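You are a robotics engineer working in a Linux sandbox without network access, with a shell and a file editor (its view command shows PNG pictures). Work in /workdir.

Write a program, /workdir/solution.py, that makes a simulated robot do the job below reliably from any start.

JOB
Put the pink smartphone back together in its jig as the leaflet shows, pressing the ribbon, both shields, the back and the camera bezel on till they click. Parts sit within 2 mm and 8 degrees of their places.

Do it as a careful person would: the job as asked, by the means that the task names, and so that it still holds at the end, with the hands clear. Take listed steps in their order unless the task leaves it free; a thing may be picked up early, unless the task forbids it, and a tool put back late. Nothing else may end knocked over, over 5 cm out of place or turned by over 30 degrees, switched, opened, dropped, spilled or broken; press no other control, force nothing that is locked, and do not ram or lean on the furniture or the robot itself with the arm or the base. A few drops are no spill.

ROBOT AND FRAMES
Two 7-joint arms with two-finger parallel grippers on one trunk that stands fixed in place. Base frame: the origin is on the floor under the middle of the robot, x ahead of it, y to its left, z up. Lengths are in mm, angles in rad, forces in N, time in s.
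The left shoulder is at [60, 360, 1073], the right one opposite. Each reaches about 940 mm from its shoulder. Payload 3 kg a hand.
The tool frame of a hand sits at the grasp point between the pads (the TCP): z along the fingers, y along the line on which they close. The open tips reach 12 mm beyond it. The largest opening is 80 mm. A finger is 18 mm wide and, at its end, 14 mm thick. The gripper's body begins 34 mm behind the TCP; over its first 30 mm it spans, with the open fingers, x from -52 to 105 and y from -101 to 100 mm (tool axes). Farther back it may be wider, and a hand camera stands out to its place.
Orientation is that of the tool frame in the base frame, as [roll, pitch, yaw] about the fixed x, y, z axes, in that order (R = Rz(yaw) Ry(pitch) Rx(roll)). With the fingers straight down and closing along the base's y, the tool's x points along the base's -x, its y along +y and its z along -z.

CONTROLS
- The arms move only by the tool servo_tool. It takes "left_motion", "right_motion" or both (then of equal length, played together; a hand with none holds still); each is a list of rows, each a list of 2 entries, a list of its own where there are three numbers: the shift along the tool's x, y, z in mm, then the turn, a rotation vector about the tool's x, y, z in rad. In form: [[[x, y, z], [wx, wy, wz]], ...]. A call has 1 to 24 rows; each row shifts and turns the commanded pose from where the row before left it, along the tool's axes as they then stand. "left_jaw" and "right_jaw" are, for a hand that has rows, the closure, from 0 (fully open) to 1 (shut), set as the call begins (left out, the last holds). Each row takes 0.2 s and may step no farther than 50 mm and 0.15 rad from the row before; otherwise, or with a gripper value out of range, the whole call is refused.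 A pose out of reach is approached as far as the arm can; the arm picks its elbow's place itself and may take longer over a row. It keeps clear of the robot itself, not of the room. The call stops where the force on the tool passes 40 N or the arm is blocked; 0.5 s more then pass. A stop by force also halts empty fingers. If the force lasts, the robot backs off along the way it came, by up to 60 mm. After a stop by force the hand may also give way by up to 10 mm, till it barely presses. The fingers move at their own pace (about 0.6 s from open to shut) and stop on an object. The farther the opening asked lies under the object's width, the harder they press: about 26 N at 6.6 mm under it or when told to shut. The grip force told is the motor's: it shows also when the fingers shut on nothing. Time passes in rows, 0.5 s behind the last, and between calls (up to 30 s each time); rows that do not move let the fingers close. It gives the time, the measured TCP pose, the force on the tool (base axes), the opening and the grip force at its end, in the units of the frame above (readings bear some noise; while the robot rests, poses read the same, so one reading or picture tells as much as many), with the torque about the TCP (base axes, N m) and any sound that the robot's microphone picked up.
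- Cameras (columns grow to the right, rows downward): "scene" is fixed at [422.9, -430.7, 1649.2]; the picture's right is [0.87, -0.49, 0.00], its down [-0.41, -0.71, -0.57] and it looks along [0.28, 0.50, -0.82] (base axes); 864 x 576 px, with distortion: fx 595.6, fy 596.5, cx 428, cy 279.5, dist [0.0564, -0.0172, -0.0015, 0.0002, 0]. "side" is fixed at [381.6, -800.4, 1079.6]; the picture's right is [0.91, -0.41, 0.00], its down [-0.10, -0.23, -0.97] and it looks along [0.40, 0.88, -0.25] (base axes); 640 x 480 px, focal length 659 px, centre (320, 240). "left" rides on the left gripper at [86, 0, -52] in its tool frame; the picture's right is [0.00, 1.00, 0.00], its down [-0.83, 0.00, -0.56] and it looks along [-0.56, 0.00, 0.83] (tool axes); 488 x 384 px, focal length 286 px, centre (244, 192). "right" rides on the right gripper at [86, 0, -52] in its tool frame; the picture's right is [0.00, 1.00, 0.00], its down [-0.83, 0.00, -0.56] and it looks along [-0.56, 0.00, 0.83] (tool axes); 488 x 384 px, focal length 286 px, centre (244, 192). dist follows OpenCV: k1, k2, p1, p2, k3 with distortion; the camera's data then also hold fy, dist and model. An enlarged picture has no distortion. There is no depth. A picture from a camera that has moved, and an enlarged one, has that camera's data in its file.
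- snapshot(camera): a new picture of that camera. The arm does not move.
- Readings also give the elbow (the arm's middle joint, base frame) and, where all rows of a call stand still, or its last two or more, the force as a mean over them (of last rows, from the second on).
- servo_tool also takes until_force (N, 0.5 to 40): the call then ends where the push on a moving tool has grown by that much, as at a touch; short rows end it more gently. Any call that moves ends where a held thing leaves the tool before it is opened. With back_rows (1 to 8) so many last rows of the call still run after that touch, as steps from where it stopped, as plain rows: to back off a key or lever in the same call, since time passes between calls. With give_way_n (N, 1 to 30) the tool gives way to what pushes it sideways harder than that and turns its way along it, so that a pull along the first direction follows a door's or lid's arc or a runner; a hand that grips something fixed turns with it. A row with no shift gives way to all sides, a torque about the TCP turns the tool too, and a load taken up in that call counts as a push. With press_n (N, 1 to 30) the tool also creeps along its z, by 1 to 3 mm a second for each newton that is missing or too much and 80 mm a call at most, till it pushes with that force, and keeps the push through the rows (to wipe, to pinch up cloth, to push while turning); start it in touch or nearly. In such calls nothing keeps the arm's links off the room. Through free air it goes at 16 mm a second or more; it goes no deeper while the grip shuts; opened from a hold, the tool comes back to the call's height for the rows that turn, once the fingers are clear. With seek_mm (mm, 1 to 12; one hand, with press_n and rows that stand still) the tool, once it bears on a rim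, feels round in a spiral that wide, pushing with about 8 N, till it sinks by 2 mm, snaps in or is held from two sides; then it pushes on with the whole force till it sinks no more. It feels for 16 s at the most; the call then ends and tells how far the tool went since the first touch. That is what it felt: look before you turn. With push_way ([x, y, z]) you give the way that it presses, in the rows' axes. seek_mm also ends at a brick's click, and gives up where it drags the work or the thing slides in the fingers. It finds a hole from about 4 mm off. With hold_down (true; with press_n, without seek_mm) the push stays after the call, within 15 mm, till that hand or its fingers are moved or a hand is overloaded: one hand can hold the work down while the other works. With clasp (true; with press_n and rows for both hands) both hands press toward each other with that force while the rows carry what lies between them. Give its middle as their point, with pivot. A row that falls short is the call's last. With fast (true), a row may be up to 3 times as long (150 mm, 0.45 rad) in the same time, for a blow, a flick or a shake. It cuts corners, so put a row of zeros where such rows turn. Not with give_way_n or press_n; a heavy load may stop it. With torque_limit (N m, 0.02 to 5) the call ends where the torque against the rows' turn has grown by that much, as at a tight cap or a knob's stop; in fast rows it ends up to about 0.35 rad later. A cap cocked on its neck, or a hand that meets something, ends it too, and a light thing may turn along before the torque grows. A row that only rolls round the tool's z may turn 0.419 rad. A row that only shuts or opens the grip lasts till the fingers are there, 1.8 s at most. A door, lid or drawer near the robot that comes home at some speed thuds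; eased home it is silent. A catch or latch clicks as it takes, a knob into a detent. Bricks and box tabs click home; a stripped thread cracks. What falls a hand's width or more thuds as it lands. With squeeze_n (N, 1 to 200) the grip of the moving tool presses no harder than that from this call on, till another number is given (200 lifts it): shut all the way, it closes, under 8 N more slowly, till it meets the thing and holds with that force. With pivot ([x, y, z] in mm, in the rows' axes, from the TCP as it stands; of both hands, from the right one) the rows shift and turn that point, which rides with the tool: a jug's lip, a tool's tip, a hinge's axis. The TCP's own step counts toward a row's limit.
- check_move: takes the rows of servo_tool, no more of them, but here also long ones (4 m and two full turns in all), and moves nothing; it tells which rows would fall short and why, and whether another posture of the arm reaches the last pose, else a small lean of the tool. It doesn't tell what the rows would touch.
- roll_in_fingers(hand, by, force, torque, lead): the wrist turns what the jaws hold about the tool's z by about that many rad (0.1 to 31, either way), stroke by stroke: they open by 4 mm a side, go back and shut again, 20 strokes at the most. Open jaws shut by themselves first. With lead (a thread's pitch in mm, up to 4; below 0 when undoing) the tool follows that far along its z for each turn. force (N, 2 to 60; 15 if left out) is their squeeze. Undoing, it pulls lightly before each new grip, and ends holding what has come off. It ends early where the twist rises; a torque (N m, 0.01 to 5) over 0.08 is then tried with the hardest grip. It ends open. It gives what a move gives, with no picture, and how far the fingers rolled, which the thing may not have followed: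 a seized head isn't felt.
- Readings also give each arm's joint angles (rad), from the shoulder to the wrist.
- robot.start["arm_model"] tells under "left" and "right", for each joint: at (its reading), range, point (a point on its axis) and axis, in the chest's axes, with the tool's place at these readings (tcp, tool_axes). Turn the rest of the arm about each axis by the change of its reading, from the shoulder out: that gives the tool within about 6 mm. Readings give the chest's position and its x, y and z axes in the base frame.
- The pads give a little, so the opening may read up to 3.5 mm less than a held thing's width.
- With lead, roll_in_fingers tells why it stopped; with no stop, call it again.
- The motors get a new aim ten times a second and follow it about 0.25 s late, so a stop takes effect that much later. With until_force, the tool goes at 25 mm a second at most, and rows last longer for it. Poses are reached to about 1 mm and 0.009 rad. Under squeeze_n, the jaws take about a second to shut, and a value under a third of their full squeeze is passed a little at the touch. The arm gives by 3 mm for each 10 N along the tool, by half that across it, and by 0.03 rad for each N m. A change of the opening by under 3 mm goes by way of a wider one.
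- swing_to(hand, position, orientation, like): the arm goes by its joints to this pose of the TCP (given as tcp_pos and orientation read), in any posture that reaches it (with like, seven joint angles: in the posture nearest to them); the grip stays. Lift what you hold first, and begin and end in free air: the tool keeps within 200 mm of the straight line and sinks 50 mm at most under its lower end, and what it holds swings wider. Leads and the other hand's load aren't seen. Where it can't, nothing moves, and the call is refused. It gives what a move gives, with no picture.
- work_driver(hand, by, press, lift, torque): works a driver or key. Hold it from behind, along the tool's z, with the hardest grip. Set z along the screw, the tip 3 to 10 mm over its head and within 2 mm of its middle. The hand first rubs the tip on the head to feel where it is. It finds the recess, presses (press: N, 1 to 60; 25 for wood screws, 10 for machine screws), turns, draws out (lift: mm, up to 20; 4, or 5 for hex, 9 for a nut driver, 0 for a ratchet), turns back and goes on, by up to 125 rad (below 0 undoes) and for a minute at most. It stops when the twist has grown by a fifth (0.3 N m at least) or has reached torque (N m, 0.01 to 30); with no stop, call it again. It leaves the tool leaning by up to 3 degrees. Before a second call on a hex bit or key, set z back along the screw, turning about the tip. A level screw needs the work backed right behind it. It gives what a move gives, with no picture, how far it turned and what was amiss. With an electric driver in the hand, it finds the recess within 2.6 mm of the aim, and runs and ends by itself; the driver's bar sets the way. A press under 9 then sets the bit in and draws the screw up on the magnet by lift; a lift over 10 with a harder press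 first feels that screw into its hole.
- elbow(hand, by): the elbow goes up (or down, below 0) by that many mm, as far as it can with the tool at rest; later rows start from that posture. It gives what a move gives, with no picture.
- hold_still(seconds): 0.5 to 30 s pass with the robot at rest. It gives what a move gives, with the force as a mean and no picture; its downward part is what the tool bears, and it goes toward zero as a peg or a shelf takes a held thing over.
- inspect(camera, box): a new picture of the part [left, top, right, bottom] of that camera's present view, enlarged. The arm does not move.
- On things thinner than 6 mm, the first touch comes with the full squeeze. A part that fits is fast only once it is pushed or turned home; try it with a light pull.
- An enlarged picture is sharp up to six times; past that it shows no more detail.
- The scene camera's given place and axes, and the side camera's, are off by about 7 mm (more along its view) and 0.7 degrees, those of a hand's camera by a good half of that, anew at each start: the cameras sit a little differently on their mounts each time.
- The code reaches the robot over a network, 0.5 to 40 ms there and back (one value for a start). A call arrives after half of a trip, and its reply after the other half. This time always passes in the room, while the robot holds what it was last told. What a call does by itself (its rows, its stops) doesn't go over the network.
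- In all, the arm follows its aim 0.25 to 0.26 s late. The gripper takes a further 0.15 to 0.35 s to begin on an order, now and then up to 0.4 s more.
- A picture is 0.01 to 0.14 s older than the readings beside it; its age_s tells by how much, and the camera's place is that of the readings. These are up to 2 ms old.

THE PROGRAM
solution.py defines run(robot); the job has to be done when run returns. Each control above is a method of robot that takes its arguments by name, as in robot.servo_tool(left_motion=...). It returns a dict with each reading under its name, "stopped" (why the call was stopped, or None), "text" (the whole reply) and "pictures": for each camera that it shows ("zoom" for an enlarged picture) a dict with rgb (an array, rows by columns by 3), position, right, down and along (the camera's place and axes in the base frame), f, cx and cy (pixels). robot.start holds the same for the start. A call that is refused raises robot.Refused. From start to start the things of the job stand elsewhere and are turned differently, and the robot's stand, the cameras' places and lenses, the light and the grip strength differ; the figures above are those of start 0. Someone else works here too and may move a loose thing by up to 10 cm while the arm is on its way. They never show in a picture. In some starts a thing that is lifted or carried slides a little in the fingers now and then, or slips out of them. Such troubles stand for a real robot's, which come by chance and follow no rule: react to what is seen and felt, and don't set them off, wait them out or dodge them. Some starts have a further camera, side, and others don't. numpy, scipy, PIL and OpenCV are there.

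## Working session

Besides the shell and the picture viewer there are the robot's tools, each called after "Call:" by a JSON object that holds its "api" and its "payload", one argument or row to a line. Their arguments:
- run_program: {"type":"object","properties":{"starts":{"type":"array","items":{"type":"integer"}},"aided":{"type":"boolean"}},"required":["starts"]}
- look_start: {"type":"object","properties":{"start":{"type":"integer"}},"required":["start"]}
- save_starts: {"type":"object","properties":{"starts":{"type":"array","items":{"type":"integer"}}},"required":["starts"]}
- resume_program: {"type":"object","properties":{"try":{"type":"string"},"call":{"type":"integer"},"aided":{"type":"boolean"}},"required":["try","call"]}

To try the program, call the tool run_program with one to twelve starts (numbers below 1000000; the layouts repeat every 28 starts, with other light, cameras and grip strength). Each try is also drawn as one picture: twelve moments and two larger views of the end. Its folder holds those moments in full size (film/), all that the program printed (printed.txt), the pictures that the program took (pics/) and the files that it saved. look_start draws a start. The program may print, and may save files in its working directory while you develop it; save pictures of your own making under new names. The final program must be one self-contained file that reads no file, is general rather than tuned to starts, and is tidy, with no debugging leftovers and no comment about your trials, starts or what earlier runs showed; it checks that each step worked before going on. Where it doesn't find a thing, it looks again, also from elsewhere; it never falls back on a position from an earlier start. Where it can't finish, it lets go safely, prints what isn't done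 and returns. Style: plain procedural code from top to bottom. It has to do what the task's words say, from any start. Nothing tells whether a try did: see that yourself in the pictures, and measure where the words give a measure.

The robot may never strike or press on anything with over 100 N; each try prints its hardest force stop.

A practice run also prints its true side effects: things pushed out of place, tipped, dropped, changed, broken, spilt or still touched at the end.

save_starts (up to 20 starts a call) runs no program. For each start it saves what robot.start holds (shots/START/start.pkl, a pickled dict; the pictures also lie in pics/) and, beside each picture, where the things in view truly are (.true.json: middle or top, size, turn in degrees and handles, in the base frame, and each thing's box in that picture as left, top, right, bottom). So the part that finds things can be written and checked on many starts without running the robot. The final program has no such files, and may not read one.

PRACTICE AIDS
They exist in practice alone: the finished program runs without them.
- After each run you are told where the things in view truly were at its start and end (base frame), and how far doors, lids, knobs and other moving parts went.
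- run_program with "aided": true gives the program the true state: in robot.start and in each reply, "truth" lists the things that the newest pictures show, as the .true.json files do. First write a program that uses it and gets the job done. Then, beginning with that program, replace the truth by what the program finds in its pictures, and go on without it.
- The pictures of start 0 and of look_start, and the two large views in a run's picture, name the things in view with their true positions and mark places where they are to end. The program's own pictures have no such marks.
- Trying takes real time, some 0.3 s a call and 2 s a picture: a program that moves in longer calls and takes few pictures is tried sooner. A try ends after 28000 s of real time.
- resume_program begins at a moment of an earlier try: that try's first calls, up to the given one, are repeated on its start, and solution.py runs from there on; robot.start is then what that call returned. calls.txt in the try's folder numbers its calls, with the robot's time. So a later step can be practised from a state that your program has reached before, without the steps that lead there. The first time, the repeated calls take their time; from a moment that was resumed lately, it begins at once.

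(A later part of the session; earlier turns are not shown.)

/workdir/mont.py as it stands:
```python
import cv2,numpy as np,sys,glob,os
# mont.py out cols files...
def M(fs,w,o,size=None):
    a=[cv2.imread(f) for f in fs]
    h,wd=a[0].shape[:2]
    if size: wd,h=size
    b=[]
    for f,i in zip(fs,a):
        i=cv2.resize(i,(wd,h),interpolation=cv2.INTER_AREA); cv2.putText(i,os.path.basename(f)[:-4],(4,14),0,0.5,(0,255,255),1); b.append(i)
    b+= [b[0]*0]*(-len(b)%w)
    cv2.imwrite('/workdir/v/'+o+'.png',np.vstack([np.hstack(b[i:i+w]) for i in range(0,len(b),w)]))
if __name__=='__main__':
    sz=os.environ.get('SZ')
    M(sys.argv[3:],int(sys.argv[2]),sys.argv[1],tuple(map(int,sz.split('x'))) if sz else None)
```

Call:
{"api": "run_program", "payload": {
  "starts": [24,11,17,34,35,37,40,46,48,50,53,54]
}}

```text
start 24: the program ran to its end; ended at 1030 s after 776 calls; force stops 0; side effects: none; picture: runs/046_start24/film.png
truly, at the start (base frame, mm): blue logic board middle [819.0, 329.0, 754.0], turned -102.0 degrees; green socket board middle [806.0, 267.0, 754.0], turned -102.0 degrees; loudspeaker module middle [794.0, 214.0, 755.0], turned -102.0 degrees; large silver camera middle [759.0, 348.0, 756.0], turned -102.0 degrees; gold wide camera middle [747.0, 291.0, 756.0], turned -102.0 degrees; red earpiece middle [705.0, 360.0, 755.0], turned -102.0 degrees; silver flat battery middle [806.0, -239.0, 755.0], turned -84.0 degrees; orange ribbon strip middle [800.0, -316.0, 753.0], turned -84.0 degrees; steel upper shield middle [712.0, -248.0, 755.0], turned -84.0 degrees; black lower shield middle [677.0, -316.0, 755.0], turned -84.0 degrees; pink back shell middle [774.0, -403.0, 756.0], turned -84.0 degrees; camera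 bezel middle [681.0, 246.0, 754.0], turned -102.0 degrees; pink phone chassis middle [765.0, -20.0, 757.0], turned -90.0 degrees; aluminium phone jig middle [765.0, -20.0, 749.0], turned -90.0 degrees; teal sorting board middle [756.0, -322.0, 748.0], turned -84.0 degrees; white sorting board middle [747.0, 291.0, 746.0], turned -102.0 degrees
truly, at the end (base frame, mm): blue logic board middle [801.0, -28.0, 758.0], turned -89.0 degrees; green socket board middle [708.0, -19.0, 758.0], turned -89.0 degrees; loudspeaker module middle [708.0, -41.0, 759.0], turned -89.0 degrees; large silver camera middle [820.0, 1.0, 760.0], turned -89.0 degrees; gold wide camera middle [805.0, 1.0, 760.0], turned -89.0 degrees; red earpiece middle [824.0, -20.0, 759.0], turned -89.0 degrees; silver flat battery middle [751.0, -20.0, 759.0], turned -89.0 degrees; orange ribbon strip middle [751.0, -20.0, 761.0], turned -90.0 degrees; steel upper shield middle [807.0, -27.0, 761.0], turned -90.0 degrees; black lower shield middle [708.0, -20.0, 761.0], turned -88.0 degrees; pink back shell middle [764.0, -20.0, 761.0], turned -89.0 degrees; camera bezel middle [813.0, 2.0, 764.0], turned -90.0 degrees; teal sorting board middle [756.0, -322.0, 748.0], turned -84.0 degrees; white sorting board middle [753.0, 289.0, 746.0], turned -102.0 degrees
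The phone is together.
calls 776 pics 172 logic :nudge socket:find coin m:find coin m:find coin m:find

start 11: the program ran to its end; ended at 868 s after 551 calls; force stops 0; side effects: none; picture: runs/046_start11/film.png
truly, at the start (base frame, mm): blue logic board middle [789.0, 426.0, 754.0], turned -62.0 degrees; green socket board middle [819.0, 370.0, 754.0], turned -62.0 degrees; loudspeaker module middle [844.0, 322.0, 755.0], turned -62.0 degrees; large silver camera middle [731.0, 402.0, 756.0], turned -62.0 degrees; gold wide camera middle [758.0, 351.0, 756.0], turned -62.0 degrees; red earpiece middle [682.0, 376.0, 755.0], turned -62.0 degrees; coin motor middle [709.0, 325.0, 755.0], turned -62.0 degrees; silver flat battery middle [754.0, -155.0, 755.0], turned -89.0 degrees; orange ribbon strip middle [741.0, -231.0, 753.0], turned -89.0 degrees; steel upper shield middle [660.0, -156.0, 755.0], turned -89.0 degrees; black lower shield middle [619.0, -221.0, 755.0], turned -89.0 degrees; pink back shell middle [708.0, -316.0, 756.0], turned -89.0 degrees; camera bezel middle [736.0, 274.0, 754.0], turned -62.0 degrees; white sorting board middle [758.0, 351.0, 746.0], turned -62.0 degrees
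truly, at the end (base frame, mm): blue logic board middle [802.0, 24.0, 758.0], turned -90.0 degrees; green socket board middle [709.0, 33.0, 758.0], turned -90.0 degrees; loudspeaker module middle [709.0, 11.0, 759.0], turned -90.0 degrees; large silver camera middle [821.0, 52.0, 760.0], turned -90.0 degrees; gold wide camera middle [806.0, 52.0, 760.0], turned -90.0 degrees; red earpiece middle [825.0, 31.0, 759.0], turned -90.0 degrees; coin motor middle [709.0, 54.0, 759.0], turned -91.0 degrees; silver flat battery middle [752.0, 32.0, 759.0], turned -90.0 degrees; orange ribbon strip middle [752.0, 31.0, 761.0], turned -89.0 degrees; steel upper shield middle [808.0, 24.0, 761.0], turned -90.0 degrees; black lower shield middle [709.0, 31.0, 761.0], turned -91.0 degrees; pink back shell middle [764.0, 31.0, 761.0], turned -89.0 degrees; camera bezel middle [814.0, 53.0, 764.0], turned -90.0 degrees; teal sorting board middle [697.0, -234.0, 748.0], turned -89.0 degrees; white sorting board middle [758.0, 351.0, 746.0], turned -62.0 degrees
The phone is together.
calls 551 pics 163 socket:nudge lower :stopped in row 9 (right h lower :find lower :find

start 17: the program ran to its end; ended at 857 s after 632 calls; force stops 0; side effects: none; picture: runs/046_start17/film.png
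truly, at the start (base frame, mm): blue logic board middle [795.0, 317.0, 754.0], turned -94.0 degrees; green socket board middle [791.0, 254.0, 754.0], turned -94.0 degrees; loudspeaker module middle [787.0, 200.0, 755.0], turned -94.0 degrees; large silver camera middle [734.0, 328.0, 756.0], turned -94.0 degrees; gold wide camera middle [730.0, 270.0, 756.0], turned -94.0 degrees; small black camera middle [726.0, 212.0, 755.0], turned -94.0 degrees; red earpiece middle [678.0, 332.0, 755.0], turned -94.0 degrees; coin motor middle [674.0, 274.0, 755.0], turned -94.0 degrees; silver flat battery middle [820.0, -132.0, 755.0], turned -69.0 degrees; orange ribbon strip middle [834.0, -208.0, 753.0], turned -69.0 degrees; steel upper shield middle [732.0, -165.0, 755.0], turned -69.0 degrees; black lower shield middle [715.0, -240.0, 755.0], turned -69.0 degrees; pink back shell middle [832.0, -298.0, 756.0], turned -69.0 degrees; camera bezel middle [670.0, 216.0, 754.0], turned -94.0 degrees; teal sorting board middle [793.0, -225.0, 748.0], turned -69.0 degrees; pink phone chassis middle [815.0, 30.0, 757.0], turned -90.0 degrees
truly, at the end (base frame, mm): blue logic board middle [858.0, 21.0, 758.0], turned -89.0 degrees; green socket board middle [765.0, 30.0, 758.0], turned -89.0 degrees; loudspeaker module middle [766.0, 8.0, 759.0], turned -90.0 degrees; large silver camera middle [877.0, 49.0, 760.0], turned -89.0 degrees; gold wide camera middle [862.0, 49.0, 760.0], turned -89.0 degrees; red earpiece middle [881.0, 28.0, 759.0], turned -89.0 degrees; coin motor middle [765.0, 50.0, 759.0], turned -123.0 degrees; silver flat battery middle [809.0, 29.0, 759.0], turned -89.0 degrees; orange ribbon strip middle [808.0, 28.0, 761.0], turned -89.0 degrees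; steel upper shield middle [865.0, 21.0, 761.0], turned -89.0 degrees; black lower shield middle [765.0, 28.0, 761.0], turned -89.0 degrees; pink back shell middle [821.0, 28.0, 761.0], turned -89.0 degrees; camera bezel middle [871.0, 50.0, 764.0], turned -90.0 degrees; white sorting board middle [730.0, 270.0, 746.0], turned -94.0 degrees; teal sorting board middle [793.0, -225.0, 748.0], turned -69.0 degrees
The phone is together.
calls 632 pics 149 upper :stopped in row 7 (right h upper :nudge upper :nudge upper :find upper :pop back:stopped in row 9 (right h back:snap, snap

start 34: the program ran to its end; ended at 797 s after 554 calls; force stops 0; side effects: none; picture: runs/046_start34/film.png
truly, at the start (base frame, mm): blue logic board middle [837.0, 245.0, 754.0], turned -82.0 degrees; green socket board middle [845.0, 182.0, 754.0], turned -82.0 degrees; loudspeaker module middle [853.0, 128.0, 755.0], turned -82.0 degrees; large silver camera middle [775.0, 243.0, 756.0], turned -82.0 degrees; gold wide camera middle [782.0, 185.0, 756.0], turned -82.0 degrees; small black camera middle [790.0, 128.0, 755.0], turned -82.0 degrees; red earpiece middle [719.0, 235.0, 755.0], turned -82.0 degrees; coin motor middle [727.0, 178.0, 755.0], turned -82.0 degrees; silver flat battery middle [817.0, -253.0, 755.0], turned -90.0 degrees; orange ribbon strip middle [803.0, -329.0, 753.0], turned -90.0 degrees; steel upper shield middle [723.0, -253.0, 755.0], turned -90.0 degrees; black lower shield middle [681.0, -317.0, 755.0], turned -90.0 degrees; pink back shell middle [769.0, -413.0, 756.0], turned -90.0 degrees; camera bezel middle [735.0, 120.0, 754.0], turned -82.0 degrees; white sorting board middle [782.0, 185.0, 746.0], turned -82.0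 degrees; teal sorting board middle [759.0, -331.0, 748.0], turned -90.0 degrees
truly, at the end (base frame, mm): blue logic board middle [851.0, -32.0, 758.0], turned -91.0 degrees; green socket board middle [758.0, -21.0, 758.0], turned -91.0 degrees; loudspeaker module middle [758.0, -43.0, 759.0], turned -91.0 degrees; large silver camera middle [870.0, -4.0, 760.0], turned -91.0 degrees; gold wide camera middle [855.0, -3.0, 760.0], turned -91.0 degrees; red earpiece middle [874.0, -25.0, 759.0], turned -91.0 degrees; coin motor middle [758.0, 0.0, 759.0], turned -102.0 degrees; silver flat battery middle [801.0, -23.0, 759.0], turned -91.0 degrees; orange ribbon strip middle [801.0, -23.0, 761.0], turned -91.0 degrees; steel upper shield middle [857.0, -32.0, 761.0], turned -92.0 degrees; black lower shield middle [758.0, -22.0, 761.0], turned -91.0 degrees; pink back shell middle [814.0, -23.0, 761.0], turned -91.0 degrees; camera bezel middle [864.0, -4.0, 764.0], turned -92.0 degrees; teal sorting board middle [759.0, -331.0, 748.0], turned -90.0 degrees; white sorting board middle [782.0, 185.0, 746.0], turned -82.0 degrees
The phone is together.
calls 554 pics 143

start 35: the program ran to its end; ended at 745 s after 507 calls; force stops 0; side effects: none; picture: runs/046_start35/film.png
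truly, at the start (base frame, mm): blue logic board middle [761.0, 476.0, 754.0], turned -76.0 degrees; green socket board middle [777.0, 414.0, 754.0], turned -76.0 degrees; loudspeaker module middle [791.0, 361.0, 755.0], turned -76.0 degrees; large silver camera middle [700.0, 466.0, 756.0], turned -76.0 degrees; gold wide camera middle [714.0, 410.0, 756.0], turned -76.0 degrees; small black camera middle [729.0, 354.0, 755.0], turned -76.0 degrees; red earpiece middle [646.0, 452.0, 755.0], turned -76.0 degrees; coin motor middle [660.0, 396.0, 755.0], turned -76.0 degrees; silver flat battery middle [828.0, -169.0, 755.0], turned -120.0 degrees; orange ribbon strip middle [778.0, -228.0, 753.0], turned -120.0 degrees; steel upper shield middle [746.0, -123.0, 755.0], turned -120.0 degrees; black lower shield middle [678.0, -157.0, 755.0], turned -120.0 degrees; pink back shell middle [706.0, -284.0, 756.0], turned -120.0 degrees; camera bezel middle [674.0, 340.0, 754.0], turned -76.0 degrees; white sorting board middle [714.0, 410.0, 746.0], turned -76.0 degrees; teal sorting board middle [739.0, -208.0, 748.0], turned -120.0 degrees
truly, at the end (base frame, mm): blue logic board middle [797.0, 72.0, 758.0], turned -90.0 degrees; green socket board middle [704.0, 83.0, 758.0], turned -90.0 degrees; loudspeaker module middle [705.0, 60.0, 759.0], turned -91.0 degrees; large silver camera middle [817.0, 100.0, 760.0], turned -90.0 degrees; gold wide camera middle [802.0, 100.0, 760.0], turned -90.0 degrees; red earpiece middle [820.0, 78.0, 759.0], turned -90.0 degrees; coin motor middle [704.0, 103.0, 759.0], turned -92.0 degrees; silver flat battery middle [748.0, 80.0, 759.0], turned -90.0 degrees; orange ribbon strip middle [748.0, 80.0, 761.0], turned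 -91.0 degrees; steel upper shield middle [804.0, 72.0, 761.0], turned -91.0 degrees; black lower shield middle [704.0, 80.0, 761.0], turned -91.0 degrees; pink back shell middle [760.0, 80.0, 761.0], turned -91.0 degrees; camera bezel middle [810.0, 100.0, 764.0], turned -90.0 degrees; white sorting board middle [714.0, 410.0, 746.0], turned -76.0 degrees; teal sorting board middle [739.0, -208.0, 748.0], turned -120.0 degrees
The phone is together.
calls 507 pics 140

start 37: the program ran to its end; ended at 451 s after 337 calls; force stops 0; side effects: pr jig was pushed out of place; picture: runs/046_start37/film.png
truly, at the start (base frame, mm): blue logic board middle [853.0, 457.0, 754.0], turned -78.0 degrees; green socket board middle [867.0, 394.0, 754.0], turned -78.0 degrees; loudspeaker module middle [878.0, 342.0, 755.0], turned -78.0 degrees; large silver camera middle [791.0, 449.0, 756.0], turned -78.0 degrees; gold wide camera middle [804.0, 393.0, 756.0], turned -78.0 degrees; red earpiece middle [736.0, 437.0, 755.0], turned -78.0 degrees; coin motor middle [749.0, 381.0, 755.0], turned -78.0 degrees; silver flat battery middle [796.0, -146.0, 755.0], turned -77.0 degrees; orange ribbon strip middle [800.0, -224.0, 753.0], turned -77.0 degrees; steel upper shield middle [704.0, -168.0, 755.0], turned -77.0 degrees; black lower shield middle [678.0, -240.0, 755.0], turned -77.0 degrees; pink back shell middle [786.0, -313.0, 756.0], turned -77.0 degrees; camera bezel middle [762.0, 324.0, 754.0], turned -78.0 degrees; teal sorting board middle [757.0, -236.0, 748.0], turned -77.0 degrees; white sorting board middle [804.0, 393.0, 746.0], turned -78.0 degrees; pink phone chassis middle [765.0, 80.0, 757.0], turned -90.0 degrees
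truly, at the end (base frame, mm): blue logic board middle [676.0, 70.0, 758.0], turned -90.0 degrees; green socket board middle [867.0, 394.0, 754.0], turned -78.0 degrees; loudspeaker module middle [878.0, 342.0, 755.0], turned -78.0 degrees; large silver camera middle [696.0, 99.0, 760.0], turned -180.0 degrees; gold wide camera middle [680.0, 99.0, 760.0], turned -90.0 degrees; red earpiece middle [699.0, 78.0, 759.0], turned 92.0 degrees; coin motor middle [749.0, 381.0, 755.0], turned -78.0 degrees; silver flat battery middle [796.0, -146.0, 755.0], turned -77.0 degrees; orange ribbon strip middle [800.0, -224.0, 753.0], turned -77.0 degrees; steel upper shield middle [704.0, -168.0, 755.0], turned -77.0 degrees; black lower shield middle [678.0, -240.0, 755.0], turned -77.0 degrees; pink back shell middle [786.0, -313.0, 756.0], turned -77.0 degrees; camera bezel middle [762.0, 324.0, 754.0], turned -78.0 degrees; pink phone chassis middle [638.0, 78.0, 757.0], turned -90.0 degrees; teal sorting board middle [757.0, -236.0, 748.0], turned -77.0 degrees; aluminium phone jig middle [639.0, 78.0, 749.0], turned -90.0 degrees
Stopped: the black camera lies out of reach
Stopped: the jig is not back in its place
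Not fitted: black camera, socket board, loudspeaker, coin motor, battery, ribbon, lower shield, upper shield, back, bezel
calls 337 pics 72

start 40: the program ran to its end; ended at 370 s after 242 calls; force stops 0; side effects: none; picture: runs/046_start40/film.png
truly, at the start (base frame, mm): blue logic board middle [802.0, 467.0, 754.0], turned -53.0 degrees; green socket board middle [841.0, 416.0, 754.0], turned -53.0 degrees; loudspeaker module middle [873.0, 373.0, 755.0], turned -53.0 degrees; large silver camera middle [749.0, 434.0, 756.0], turned -53.0 degrees; gold wide camera middle [784.0, 388.0, 756.0], turned -53.0 degrees; red earpiece middle [704.0, 401.0, 755.0], turned -53.0 degrees; coin motor middle [739.0, 354.0, 755.0], turned -53.0 degrees; silver flat battery middle [865.0, -132.0, 755.0], turned -93.0 degrees; orange ribbon strip middle [848.0, -207.0, 753.0], turned -93.0 degrees; steel upper shield middle [771.0, -128.0, 755.0], turned -93.0 degrees; black lower shield middle [726.0, -190.0, 755.0], turned -93.0 degrees; pink back shell middle [810.0, -290.0, 756.0], turned -93.0 degrees; camera bezel middle [774.0, 308.0, 754.0], turned -53.0 degrees; pink phone chassis middle [765.0, 80.0, 757.0], turned -90.0 degrees; aluminium phone jig middle [765.0, 80.0, 749.0], turned -90.0 degrees; teal sorting board middle [803.0, -207.0, 748.0], turned -93.0 degrees
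truly, at the end (base frame, mm): blue logic board middle [801.0, 71.0, 758.0], turned -90.0 degrees; green socket board middle [841.0, 416.0, 754.0], turned -53.0 degrees; loudspeaker module middle [873.0, 373.0, 755.0], turned -53.0 degrees; large silver camera middle [821.0, 100.0, 760.0], turned -90.0 degrees; gold wide camera middle [806.0, 100.0, 760.0], turned -90.0 degrees; red earpiece middle [824.0, 78.0, 759.0], turned -90.0 degrees; coin motor middle [739.0, 354.0, 755.0], turned -53.0 degrees; silver flat battery middle [865.0, -132.0, 755.0], turned -93.0 degrees; orange ribbon strip middle [848.0, -207.0, 753.0], turned -93.0 degrees; steel upper shield middle [771.0, -128.0, 755.0], turned -93.0 degrees; black lower shield middle [726.0, -190.0, 755.0], turned -93.0 degrees; pink back shell middle [810.0, -290.0, 756.0], turned -93.0 degrees; camera bezel middle [774.0, 308.0, 754.0], turned -53.0 degrees; white sorting board middle [784.0, 388.0, 746.0], turned -53.0 degrees; teal sorting board middle [803.0, -207.0, 748.0], turned -93.0 degrees
Stopped: the black camera is not to be found
Not fitted: black camera, socket board, loudspeaker, coin motor, battery, ribbon, lower shield, upper shield, back, bezel
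calls 242 pics 91

start 46: the program ran to its end; ended at 891 s after 612 calls; force stops 0; side effects: none; picture: runs/046_start46/film.png
truly, at the start (base frame, mm): blue logic board middle [793.0, 270.0, 754.0], turned -73.0 degrees; green socket board middle [812.0, 209.0, 754.0], turned -73.0 degrees; loudspeaker module middle [827.0, 157.0, 755.0], turned -73.0 degrees; large silver camera middle [732.0, 258.0, 756.0], turned -73.0 degrees; gold wide camera middle [749.0, 202.0, 756.0], turned -73.0 degrees; small black camera middle [765.0, 147.0, 755.0], turned -73.0 degrees; red earpiece middle [679.0, 242.0, 755.0], turned -73.0 degrees; coin motor middle [695.0, 186.0, 755.0], turned -73.0 degrees; silver flat battery middle [801.0, -262.0, 755.0], turned -60.0 degrees; orange ribbon strip middle [826.0, -335.0, 753.0], turned -60.0 degrees; steel upper shield middle [719.0, -309.0, 755.0], turned -60.0 degrees; black lower shield middle [715.0, -385.0, 755.0], turned -60.0 degrees; pink back shell middle [839.0, -425.0, 756.0], turned -60.0 degrees; camera bezel middle [712.0, 131.0, 754.0], turned -73.0 degrees; white sorting board middle [749.0, 202.0, 746.0], turned -73.0 degrees; pink phone chassis middle [815.0, -20.0, 757.0], turned -90.0 degrees
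truly, at the end (base frame, mm): blue logic board middle [853.0, -30.0, 758.0], turned -90.0 degrees; green socket board middle [760.0, -20.0, 758.0], turned -90.0 degrees; loudspeaker module middle [760.0, -42.0, 759.0], turned -90.0 degrees; large silver camera middle [872.0, -2.0, 760.0], turned -90.0 degrees; gold wide camera middle [857.0, -2.0, 760.0], turned -90.0 degrees; small black camera middle [875.0, -42.0, 759.0], turned -90.0 degrees; red earpiece middle [876.0, -24.0, 759.0], turned -90.0 degrees; coin motor middle [760.0, 1.0, 759.0], turned -102.0 degrees; silver flat battery middle [803.0, -22.0, 759.0], turned -90.0 degrees; orange ribbon strip middle [803.0, -22.0, 761.0], turned -91.0 degrees; steel upper shield middle [859.0, -31.0, 761.0], turned -90.0 degrees; black lower shield middle [760.0, -22.0, 761.0], turned -91.0 degrees; pink back shell middle [816.0, -22.0, 761.0], turned -91.0 degrees; camera bezel middle [866.0, -2.0, 764.0], turned -91.0 degrees; white sorting board middle [749.0, 202.0, 746.0], turned -73.0 degrees; teal sorting board middle [792.0, -359.0, 748.0], turned -60.0 degrees
The phone is together.
calls 612 pics 156 earpie:stopped in row 1 (left ha back:stopped in row 10 (right  back:find back:find back:find back:find back:find back:find back:find

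start 48: the program ran to its end; ended at 854 s after 627 calls; force stops 0; side effects: none; picture: runs/046_start48/film.png
truly, at the start (base frame, mm): blue logic board middle [817.0, 482.0, 754.0], turned -80.0 degrees; green socket board middle [828.0, 419.0, 754.0], turned -80.0 degrees; loudspeaker module middle [837.0, 366.0, 755.0], turned -80.0 degrees; large silver camera middle [755.0, 477.0, 756.0], turned -80.0 degrees; gold wide camera middle [765.0, 420.0, 756.0], turned -80.0 degrees; red earpiece middle [700.0, 467.0, 755.0], turned -80.0 degrees; coin motor middle [710.0, 410.0, 755.0], turned -80.0 degrees; silver flat battery middle [786.0, -94.0, 755.0], turned -100.0 degrees; orange ribbon strip middle [759.0, -166.0, 753.0], turned -100.0 degrees; steel upper shield middle [693.0, -77.0, 755.0], turned -100.0 degrees; black lower shield middle [641.0, -133.0, 755.0], turned -100.0 degrees; pink back shell middle [711.0, -243.0, 756.0], turned -100.0 degrees; camera bezel middle [720.0, 353.0, 754.0], turned -80.0 degrees; white sorting board middle [765.0, 420.0, 746.0], turned -80.0 degrees
truly, at the end (base frame, mm): blue logic board middle [802.0, 121.0, 758.0], turned -90.0 degrees; green socket board middle [709.0, 131.0, 758.0], turned -90.0 degrees; loudspeaker module middle [709.0, 108.0, 759.0], turned -90.0 degrees; large silver camera middle [821.0, 150.0, 760.0], turned -90.0 degrees; gold wide camera middle [807.0, 150.0, 760.0], turned -90.0 degrees; red earpiece middle [825.0, 128.0, 759.0], turned -90.0 degrees; coin motor middle [709.0, 151.0, 759.0], turned -96.0 degrees; silver flat battery middle [753.0, 129.0, 759.0], turned -90.0 degrees; orange ribbon strip middle [752.0, 129.0, 761.0], turned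 -89.0 degrees; steel upper shield middle [808.0, 121.0, 761.0], turned -90.0 degrees; black lower shield middle [709.0, 128.0, 761.0], turned -89.0 degrees; pink back shell middle [765.0, 129.0, 761.0], turned -90.0 degrees; camera bezel middle [815.0, 150.0, 764.0], turned -90.0 degrees; white sorting board middle [765.0, 420.0, 746.0], turned -80.0 degrees; teal sorting board middle [715.0, -161.0, 748.0], turned -100.0 degrees; pink phone chassis middle [765.0, 129.0, 757.0], turned -90.0 degrees
The phone is together.
calls 627 pics 144

start 50: the program ran to its end; ended at 864 s after 592 calls; force stops 0; side effects: none; picture: runs/046_start50/film.png
truly, at the start (base frame, mm): blue logic board middle [841.0, 322.0, 754.0], turned -128.0 degrees; green socket board middle [802.0, 272.0, 754.0], turned -128.0 degrees; loudspeaker module middle [769.0, 229.0, 755.0], turned -128.0 degrees; large silver camera middle [796.0, 365.0, 756.0], turned -128.0 degrees; gold wide camera middle [760.0, 319.0, 756.0], turned -128.0 degrees; small black camera middle [725.0, 273.0, 755.0], turned -128.0 degrees; red earpiece middle [752.0, 399.0, 755.0], turned -128.0 degrees; coin motor middle [716.0, 353.0, 755.0], turned -128.0 degrees; silver flat battery middle [852.0, -139.0, 755.0], turned -107.0 degrees; orange ribbon strip middle [817.0, -208.0, 753.0], turned -107.0 degrees; steel upper shield middle [763.0, -111.0, 755.0], turned -107.0 degrees; black lower shield middle [704.0, -160.0, 755.0], turned -107.0 degrees; pink back shell middle [759.0, -278.0, 756.0], turned -107.0 degrees; camera bezel middle [681.0, 308.0, 754.0], turned -128.0 degrees; white sorting board middle [760.0, 319.0, 746.0], turned -128.0 degrees; teal sorting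 board middle [774.0, -196.0, 748.0], turned -107.0 degrees
truly, at the end (base frame, mm): blue logic board middle [803.0, 72.0, 758.0], turned -90.0 degrees; green socket board middle [710.0, 82.0, 758.0], turned -90.0 degrees; loudspeaker module middle [711.0, 60.0, 759.0], turned -90.0 degrees; large silver camera middle [823.0, 100.0, 760.0], turned -90.0 degrees; gold wide camera middle [808.0, 100.0, 760.0], turned -90.0 degrees; small black camera middle [826.0, 60.0, 759.0], turned -90.0 degrees; red earpiece middle [826.0, 78.0, 759.0], turned -90.0 degrees; coin motor middle [710.0, 103.0, 759.0], turned -90.0 degrees; silver flat battery middle [754.0, 80.0, 759.0], turned -90.0 degrees; orange ribbon strip middle [753.0, 80.0, 761.0], turned -91.0 degrees; steel upper shield middle [809.0, 72.0, 761.0], turned -91.0 degrees; black lower shield middle [710.0, 80.0, 761.0], turned -91.0 degrees; pink back shell middle [766.0, 80.0, 761.0], turned -90.0 degrees; camera bezel middle [816.0, 101.0, 764.0], turned -91.0 degrees; white sorting board middle [761.0, 319.0, 746.0], turned -128.0 degrees; teal sorting board middle [774.0, -196.0, 748.0], turned -107.0 degrees
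The phone is together.
calls 592 pics 146 black :find

start 53: the program ran to its end; ended at 856 s after 608 calls; force stops 0; side effects: none; picture: runs/046_start53/film.png
truly, at the start (base frame, mm): blue logic board middle [775.0, 361.0, 754.0], turned -61.0 degrees; green socket board middle [806.0, 305.0, 754.0], turned -61.0 degrees; loudspeaker module middle [833.0, 258.0, 755.0], turned -61.0 degrees; large silver camera middle [718.0, 336.0, 756.0], turned -61.0 degrees; gold wide camera middle [746.0, 286.0, 756.0], turned -61.0 degrees; small black camera middle [775.0, 235.0, 755.0], turned -61.0 degrees; red earpiece middle [669.0, 309.0, 755.0], turned -61.0 degrees; coin motor middle [698.0, 258.0, 755.0], turned -61.0 degrees; silver flat battery middle [787.0, -212.0, 755.0], turned -62.0 degrees; orange ribbon strip middle [810.0, -286.0, 753.0], turned -62.0 degrees; steel upper shield middle [704.0, -256.0, 755.0], turned -62.0 degrees; black lower shield middle [697.0, -332.0, 755.0], turned -62.0 degrees; pink back shell middle [819.0, -376.0, 756.0], turned -62.0 degrees; camera bezel middle [726.0, 208.0, 754.0], turned -61.0 degrees; white sorting board middle [746.0, 286.0, 746.0], turned -61.0 degrees; teal sorting board middle [772.0, -308.0, 748.0], turned -62.0 degrees
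truly, at the end (base frame, mm): blue logic board middle [850.0, -30.0, 758.0], turned -90.0 degrees; green socket board middle [758.0, -19.0, 758.0], turned -91.0 degrees; loudspeaker module middle [758.0, -42.0, 759.0], turned -90.0 degrees; large silver camera middle [870.0, -2.0, 760.0], turned -90.0 degrees; gold wide camera middle [855.0, -2.0, 760.0], turned -90.0 degrees; small black camera middle [873.0, -42.0, 759.0], turned -90.0 degrees; red earpiece middle [874.0, -23.0, 759.0], turned -91.0 degrees; coin motor middle [758.0, 1.0, 759.0], turned -89.0 degrees; silver flat battery middle [801.0, -22.0, 759.0], turned -90.0 degrees; orange ribbon strip middle [801.0, -22.0, 761.0], turned -90.0 degrees; steel upper shield middle [857.0, -30.0, 761.0], turned -91.0 degrees; black lower shield middle [758.0, -21.0, 761.0], turned -91.0 degrees; pink back shell middle [813.0, -22.0, 761.0], turned -91.0 degrees; camera bezel middle [864.0, -1.0, 764.0], turned -91.0 degrees; white sorting board middle [746.0, 286.0, 746.0], turned -61.0 degrees; teal sorting board middle [772.0, -308.0, 748.0], turned -62.0 degrees
The phone is together.
calls 608 pics 144 earpie:nudge

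start 54: the program ran to its end; ended at 880 s after 635 calls; force stops 0; side effects: none; picture: runs/046_start54/film.png
truly, at the start (base frame, mm): blue logic board middle [749.0, 259.0, 754.0], turned -76.0 degrees; green socket board middle [764.0, 197.0, 754.0], turned -76.0 degrees; loudspeaker module middle [777.0, 144.0, 755.0], turned -76.0 degrees; large silver camera middle [687.0, 250.0, 756.0], turned -76.0 degrees; gold wide camera middle [701.0, 194.0, 756.0], turned -76.0 degrees; small black camera middle [715.0, 137.0, 755.0], turned -76.0 degrees; red earpiece middle [633.0, 237.0, 755.0], turned -76.0 degrees; coin motor middle [647.0, 180.0, 755.0], turned -76.0 degrees; silver flat battery middle [842.0, -263.0, 755.0], turned -97.0 degrees; orange ribbon strip middle [818.0, -337.0, 753.0], turned -97.0 degrees; steel upper shield middle [748.0, -252.0, 755.0], turned -97.0 degrees; black lower shield middle [699.0, -310.0, 755.0], turned -97.0 degrees; pink back shell middle [775.0, -416.0, 756.0], turned -97.0 degrees; camera bezel middle [660.0, 124.0, 754.0], turned -76.0 degrees; white sorting board middle [701.0, 194.0, 746.0], turned -76.0 degrees; pink phone chassis middle [765.0, -70.0, 757.0], turned -90.0 degrees
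truly, at the end (base frame, mm): blue logic board middle [800.0, -75.0, 758.0], turned -89.0 degrees; green socket board middle [707.0, -68.0, 758.0], turned -89.0 degrees; loudspeaker module middle [708.0, -90.0, 759.0], turned -89.0 degrees; large silver camera middle [819.0, -46.0, 760.0], turned -89.0 degrees; gold wide camera middle [804.0, -47.0, 760.0], turned -89.0 degrees; small black camera middle [823.0, -87.0, 759.0], turned -89.0 degrees; red earpiece middle [823.0, -68.0, 759.0], turned -89.0 degrees; coin motor middle [707.0, -47.0, 759.0], turned -89.0 degrees; silver flat battery middle [751.0, -69.0, 759.0], turned -89.0 degrees; orange ribbon strip middle [751.0, -69.0, 761.0], turned -89.0 degrees; steel upper shield middle [807.0, -75.0, 761.0], turned -89.0 degrees; black lower shield middle [707.0, -70.0, 761.0], turned -89.0 degrees; pink back shell middle [763.0, -68.0, 761.0], turned -88.0 degrees; camera bezel middle [813.0, -46.0, 764.0], turned -90.0 degrees; white sorting board middle [701.0, 194.0, 746.0], turned -76.0 degrees; teal sorting board middle [775.0, -334.0, 748.0], turned -97.0 degrees
The phone is together.
calls 635 pics 145
```

```bash
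cd /workdir && grep -n "== black camera" -A70 runs/046_start37/log.txt | cut -c1-260; grep " sightings" runs/046_start37/log.txt | head -9
```

```text
114: 350 c262  == black camera
115- 354 c263 ... travel out of reach <658.7 80.4 797.7 y-0.0 t21.6> <689.9 76.6 805.6 y-43.9 t10.2> (1.35 1.39 -1.27 1.65 1.58 1.20 2.07)
116- 354 c264 ... recognise n055 (<698.0 58.8 753.8 y-12.2> 0.63) None
117- 354 c265 .... CM left hand would fall short: row 3, 4 (row 3: joint 7 at its end (1 is at the shoulder); short by 12.0 mm and 0.768 rad; another posture of the arm reaches the last pose) (1.35 1.39 -1.27 1.65 1.58 1.20 2.07)
118- 354 c265 ... reachable <697.4 55.6 768.2 y-102.1 t14.3> <701.8 58.5 771.4 y0.0 t14.3>
119- 354 c266 .... CM left hand would fall short: row 3, 4 (row 3: joint 7 at its end (1 is at the shoulder); short by 9.0 mm and 0.559 rad; another posture of the arm reaches the last pose) (1.35 1.39 -1.27 1.65 1.58 1.20 2.07)
120- 354 c266 ... reachable <698.0 58.4 769.1 y-102.1 t25.7> <699.0 58.5 772.3 y0.0 t25.8>
121- 354 c267 .... CM left hand would fall short: row 1, 2, 3, 4 (row 1: joint 7 at its end (1 is at the shoulder); short by 21.0 mm and 2.129 rad; another posture of the arm reaches the last pose) (1.35 1.39 -1.27 1.65 1.58 1.20 2.07)
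122- 354 c267 ... reachable <698.8 61.9 768.2 y77.8 t14.4> <701.8 58.5 771.4 y0.0 t14.3>
123- 354 c268 .... CM left hand would fall short: row 1, 2, 3, 4 (row 1: joint 7 at its end (1 is at the shoulder); short by 22.0 mm and 2.147 rad; another posture of the arm reaches the last pose) (1.35 1.39 -1.27 1.65 1.58 1.20 2.07)
124- 354 c268 ... reachable <698.2 59.1 769.1 y77.7 t25.8> <699.0 58.5 772.3 y0.0 t25.8>
125- 354 c269 .... CM left hand would fall short: row 1, 2, 3, 4 (row 1: joint 7 at its end (1 is at the shoulder); short by 25.0 mm and 0.559 rad; another posture of the arm reaches the last pose) (1.35 1.39 -1.27 1.65 1.58 1.20 2.07)
126- 354 c269 ... reachable <701.3 58.1 768.2 y-12.2 t14.1> <701.8 58.5 771.4 y0.0 t14.3>
127- 354 c270 .... CM left hand would fall short: row 1, 2, 3, 4 (row 1: joint 7 at its end (1 is at the shoulder); short by 23.0 mm and 0.628 rad; another posture of the arm reaches the last pose) (1.35 1.39 -1.27 1.65 1.58 1.20 2.07)
128- 354 c270 ... reachable <698.5 58.7 769.1 y-12.2 t25.5> <699.0 58.5 772.3 y0.0 t25.8>
129- 357 c271 .. travel out of reach <621.0 80.6 870.1 y-0.0 t22.9> <689.9 76.6 805.6 y-43.9 t10.2> (1.35 1.39 -1.27 1.65 1.58 1.20 2.07)
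130- 357 c272 .. sight_phone n056 [-0.01 -0.02 0.00 | 0.0 -0.0 -0.0] 0.94
131- 357 c272 . find_phone left <638.6 78.4 759.0 y-0.0> 127.58
132- 363 c273 . travel out of reach <530.6 78.5 797.0 y90.0> <689.9 76.6 805.6 y-43.9 t10.2> (1.35 1.39 -1.27 1.65 1.58 1.20 2.07)
133- 370 c279 .. travel out of reach <774.3 80.6 870.1 y-0.0 t22.9> <682.8 77.0 845.9 y-44.0 t10.2> (1.41 1.39 -1.38 1.70 1.59 1.29 2.08)
134- 370 c280 .. sight_phone n057 [0.00 -0.00 0.00 | 0.0 0.0 0.0] 0.06
135- 372 c281 ... travel out of reach <712.2 81.3 1024.4 y-0.0 t34.4> <682.8 77.0 845.8 y-44.0 t10.2> (1.41 1.39 -1.38 1.70 1.59 1.29 2.08)
136- 372 c282 .. spot_phone left <637.9 79.0 759.0 y0.0> 127.58
137- 373 c283 .. travel out of reach <620.3 81.2 870.1 y-0.0 t22.9> <682.8 77.0 845.8 y-44.0 t10.3> (1.41 1.39 -1.38 1.70 1.59 1.29 2.08)
138- 373 c284 .. sight_phone n059 [0.71 -0.80 -0.02 | -0.0 0.0 -0.0] 0.98
139- 373 c284 . find_phone left <638.7 78.2 759.0 y-0.0> 127.58
140- 379 c285 . travel out of reach <530.7 78.3 797.0 y90.0> <682.8 77.0 845.8 y-44.0 t10.3> (1.41 1.39 -1.38 1.70 1.59 1.29 2.08)
141- 387 c291 .. travel out of reach <767.2 80.4 870.1 y-0.0 t22.9> <675.0 76.6 888.5 y-44.4 t10.4> (1.45 1.40 -1.48 1.74 1.58 1.39 2.07)
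142- 387 c292 .. sight_phone n060 [0.00 0.00 0.00 | 0.0 -0.0 0.0] 0.13
143- 388 c293 ... travel out of reach <705.1 81.0 1024.4 y-0.0 t34.4> <675.0 76.6 888.5 y-44.4 t10.4> (1.45 1.40 -1.48 1.74 1.58 1.39 2.07)
144- 388 c294 .. spot_phone left <639.1 77.8 759.0 y0.0> 127.49
145- 390 c295 .. travel out of reach <621.5 80.0 870.1 y-0.0 t22.9> <675.0 76.6 888.5 y-44.4 t10.4> (1.45 1.40 -1.48 1.74 1.58 1.39 2.07)
146- 390 c296 .. sight_phone n062 [-0.67 0.48 -0.02 | -0.0 -0.0 0.0] 0.94
147- 390 c296 . find_phone left <638.4 78.3 759.0 y0.0> 127.49
148- 396 c297 . travel out of reach <530.4 78.3 797.0 y90.0> <674.9 76.3 888.4 y-44.4 t10.4> (1.45 1.40 -1.48 1.74 1.58 1.39 2.07)
149- 404 c304 .. travel out of reach <759.3 80.5 870.1 y-0.0 t22.9> <666.7 77.2 916.5 y-44.4 t10.4> (1.49 1.40 -1.54 1.77 1.58 1.45 2.08)
150- 404 c305 .. sight_phone n063 [0.00 0.00 0.00 | 0.0 0.0 -0.0] 0.11
151- 405 c306 ... travel out of reach <697.2 81.1 1024.4 y-0.0 t34.4> <666.7 77.2 916.5 y-44.4 t10.4> (1.49 1.40 -1.54 1.77 1.58 1.45 2.08)
152- 405 c307 .. spot_phone left <638.4 77.9 759.0 y0.0> 127.75
153- 407 c308 .. travel out of reach <620.8 80.0 870.1 y-0.0 t22.9> <666.7 77.2 916.5 y-44.4 t10.4> (1.49 1.40 -1.54 1.77 1.58 1.45 2.08)
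154- 407 c309 .. sight_phone n065 [0.18 0.56 -0.00 | -0.0 0.0 0.0] 1.00
155- 407 c309 . find_phone left <638.6 78.4 759.0 y0.0> 127.75
156- 413 c310 . travel out of reach <530.6 78.4 797.0 y90.0> <666.6 77.2 916.5 y-44.4 t10.4> (1.49 1.40 -1.54 1.77 1.58 1.45 2.08)
157- 421 c317 .. travel out of reach <751.0 80.6 870.1 y-0.0 t22.9> <658.4 78.4 949.6 y-44.7 t10.4> (1.51 1.37 -1.60 1.79 1.54 1.49 2.07)
158- 421 c318 .. sight_phone n066 [0.00 -0.00 0.00 | 0.0 -0.0 0.0] 0.08
159- 422 c319 ... travel out of reach <688.9 81.2 1024.4 y-0.0 t34.4> <658.4 78.4 949.6 y-44.7 t10.4> (1.51 1.37 -1.60 1.79 1.54 1.49 2.07)
160- 422 c320 .. spot_phone left <638.9 77.6 759.0 y0.0> 127.56
161- 425 c321 .. travel out of reach <621.3 79.7 870.1 y-0.0 t22.9> <658.4 78.4 949.6 y-44.7 t10.4> (1.51 1.37 -1.60 1.79 1.54 1.49 2.07)
162- 425 c322 .. sight_phone n068 [-0.41 0.67 -0.01 | 0.0 0.0 0.1] 0.98
163- 425 c322 . find_phone left <638.5 78.2 759.0 y0.1> 127.56
164- 431 c323 . travel out of reach <530.5 78.1 797.0 y90.1> <658.4 78.4 949.6 y-44.7 t10.4> (1.51 1.37 -1.60 1.79 1.54 1.49 2.07)
165- 439 c331 .. travel out of reach <742.8 80.4 870.1 y-0.0 t22.9> <651.0 78.9 976.4 y-44.8 t10.3> (1.52 1.43 -1.69 1.80 1.57 1.59 2.08)
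166- 439 c332 .. sight_phone n069 [-0.00 0.00 0.00 | -0.0 -0.0 -0.0] 0.15
167- 440 c333 ... travel out of reach <680.7 81.0 1024.4 y-0.0 t34.4> <650.9 80.0 976.3 y-44.8 t10.8> (1.53 1.43 -1.69 1.81 1.58 1.59 2.07)
168- 440 c334 .. spot_phone left <638.0 79.0 759.0 y0.0> 127.70
169- 443 c335 .. travel out of reach <620.4 81.1 870.1 y-0.0 t22.9> <651.0 79.9 976.3 y-44.8 t10.8> (1.53 1.43 -1.69 1.81 1.58 1.59 2.07)
170- 443 c336 .. sight_phone n071 [0.69 -0.89 -0.01 | -0.0 0.0 0.0] 1.00
171- 443 c336 . find_phone left <638.7 78.1 759.0 y0.0> 127.70
  85 c47  sightings logic board <852.9 456.8 753.0 y13.3>
  85 c47  sightings gold camera <803.8 393.4 753.0 y12.9> <791.4 450.5 753.0 y12.9> <751.0 317.4 753.0 y12.9>
  85 c47  sightings silver camera <791.5 450.2 753.0 y64.3> <751.4 318.2 753.0 y12.9> <804.1 394.0 753.0 y51.4>
  85 c47  sightings earpiece <736.5 437.3 753.0 y12.0>
  85 c47  sightings black camera <791.7 450.9 753.0 y15.0> <698.4 78.6 753.0 y15.0> <752.0 318.0 753.0 y15.0>
  85 c47  sightings socket board <867.0 394.6 753.0 y8.4>
  85 c47  sightings loudspeaker <878.0 341.9 753.0 y10.6> <845.4 444.2 753.0 y105.9> <736.2 436.6 753.0 y105.9>
  85 c47  sightings coin motor <749.1 381.2 753.0 y0.0> <867.6 402.9 753.0 y0.0> <850.9 437.6 753.0 y0.0>
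  85 c47  sightings bezel <761.4 324.5 753.0 y15.7> <596.5 137.6 753.0 y172.2>
```

```bash
cd /workdir && grep " sightings" runs/046_start40/log.txt | head -9; grep -n "== black camera" -A60 runs/046_start40/log.txt | cut -c1-200
```

```text
  86 c47  sightings logic board <801.1 467.4 752.8 y40.0>
  86 c47  sightings gold camera <783.9 388.4 752.8 y38.6> <749.0 435.2 752.8 y38.6> <771.0 312.4 752.8 y77.1>
  86 c47  sightings silver camera <748.9 435.1 752.8 y64.3> <681.0 99.3 752.8 y0.0> <770.4 312.3 752.8 y51.4>
  86 c47  sightings earpiece <704.5 400.4 752.8 y36.0>
  86 c47  sightings black camera <748.8 435.6 752.8 y45.0> <700.0 79.1 752.8 y15.0> <712.7 95.9 752.8 y0.0>
  86 c47  sightings socket board <840.4 416.0 752.8 y41.9>
  86 c47  sightings loudspeaker <872.6 372.8 752.8 y31.8> <799.4 452.4 752.8 y127.1> <703.9 400.0 752.8 y127.1>
  86 c47  sightings coin motor <738.8 355.2 752.8 y0.0> <749.3 435.2 752.8 y0.0> <838.1 424.1 752.8 y0.0>
  86 c47  sightings bezel <774.4 308.1 752.8 y39.1> <596.8 138.0 752.8 y172.2>
105: 255 c167  == black camera
106- 260 c169 ... recognise n054 (<699.9 60.4 759.0 y-1.4> 0.72) None
107- 263 c172 ... measure n055 (<698.5 59.7 753.4 y0.3 t7.9> 0.72)
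108- 263 c172 .. examine None
109- 265 c174 ... recognise n056 (<711.3 66.2 758.8 y89.3> 0.38) None
110- 265 c174 .. examine None
111- 269 c179 .. survey 699.96 79.13
112- 269 c179 .. sightings black camera <700.0 58.5 752.8 y0.0> <582.9 102.7 752.8 y15.0> <684.9 116.6 752.8 y0.0>
113- 273 c181 ... recognise n061 (<699.7 59.5 758.7 y-3.0> 0.77) None
114- 276 c184 ... measure n062 (<698.1 59.7 752.4 y-0.2 t8.5> 0.74)
115- 276 c184 .. examine None
116- 279 c186 ... recognise n063 (<598.3 106.1 752.8 y0.2> 0.25) None
117- 279 c186 .. examine None
118- 282 c188 ... recognise n064 (None 0) 
119- 282 c188 .. examine None
120- 286 c193 .. survey 750 275
121- 286 c193 .. sightings black camera <713.1 63.4 752.8 y75.0> <584.0 100.2 752.8 y15.0> <713.0 96.2 752.8 y0.0>
122- 290 c195 ... recognise n069 (<698.6 59.3 752.6 y0.0> 0.70) None
123- 292 c198 ... measure n070 (<698.4 59.5 752.9 y-0.4 t6.6> 0.73)
124- 292 c198 .. examine None
125- 295 c200 ... recognise n071 (<598.4 106.1 752.8 y-0.9> 0.23) None
126- 295 c200 .. examine None
127- 297 c202 ... recognise n072 (<715.9 66.4 758.7 y30.2> 0.36) None
128- 297 c202 .. examine None
129- 302 c207 .. survey 739.96 -0.87
130- 302 c207 .. sightings black camera <699.7 59.5 752.8 y0.0> <575.4 116.5 752.8 y15.0> <760.0 -115.1 752.8 y75.0>
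131- 306 c209 ... recognise n077 (<699.4 59.4 758.6 y0.9> 0.78) None
132- 308 c212 ... measure n078 (<698.0 59.5 752.6 y-0.3 t7.8> 0.78)
133- 308 c212 .. examine None
134- 311 c214 ... recognise n079 (<576.4 89.8 752.7 y0.1> 0.23) None
135- 311 c214 .. examine None
136- 315 c216 ... recognise n080 (None 0) 
137- 315 c216 .. examine None
138- 320 c221 .. survey 670 100
139- 320 c221 .. sightings black camera <700.8 58.8 752.8 y0.0> <583.8 102.6 752.8 y0.0> <685.2 116.6 752.8 y0.0>
140- 324 c223 ... recognise n085 (<698.9 59.6 753.4 y-0.1> 0.70) None
141- 329 c226 ... measure n086 (<699.2 59.5 753.2 y89.8 t3.9> 0.49)
142- 329 c226 .. examine None
143- 333 c228 ... recognise n087 (<598.4 106.3 752.8 y-0.3> 0.25) None
144- 333 c228 .. examine None
145- 336 c230 ... recognise n088 (None 0) 
146- 336 c230 .. examine None
147- 338 c232 .. sight_phone n089 [0.13 0.23 -0.03 | 0.0 0.0 0.1] 0.98
148- 338 c232 . find_phone left <639.8 79.3 758.8 y-0.1> 126.58
149- 366 c240 .. sight_phone n090 [-1.31 0.07 -0.02 | 0.0 -0.0 0.1] 0.95
150- 366 c240 . find_phone left <764.2 79.4 758.7 y-0.1> 126.58
151- 366 c240  push_jig_back left <764.2 79.4 758.7 y-0.1> 2.18
```

```bash
cd /workdir && ls runs/046_start40/n*surv* | head -12; python3 mont.py a 3 $(ls runs/046_start40/n*surv*.jpg | head -4) runs/046_start40/n054*.jpg runs/046_start40/n055*.jpg
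```

```text
runs/046_start40/n015__survey.jpg
runs/046_start40/n015__survey.pkl
runs/046_start40/n016__survey.jpg
runs/046_start40/n016__survey.pkl
runs/046_start40/n017__survey.jpg
runs/046_start40/n017__survey.pkl
runs/046_start40/n018__survey.jpg
runs/046_start40/n018__survey.pkl
runs/046_start40/n057_blackc_survey.jpg
runs/046_start40/n057_blackc_survey.pkl
runs/046_start40/n058_blackc_survey.jpg
runs/046_start40/n058_blackc_survey.pkl
```

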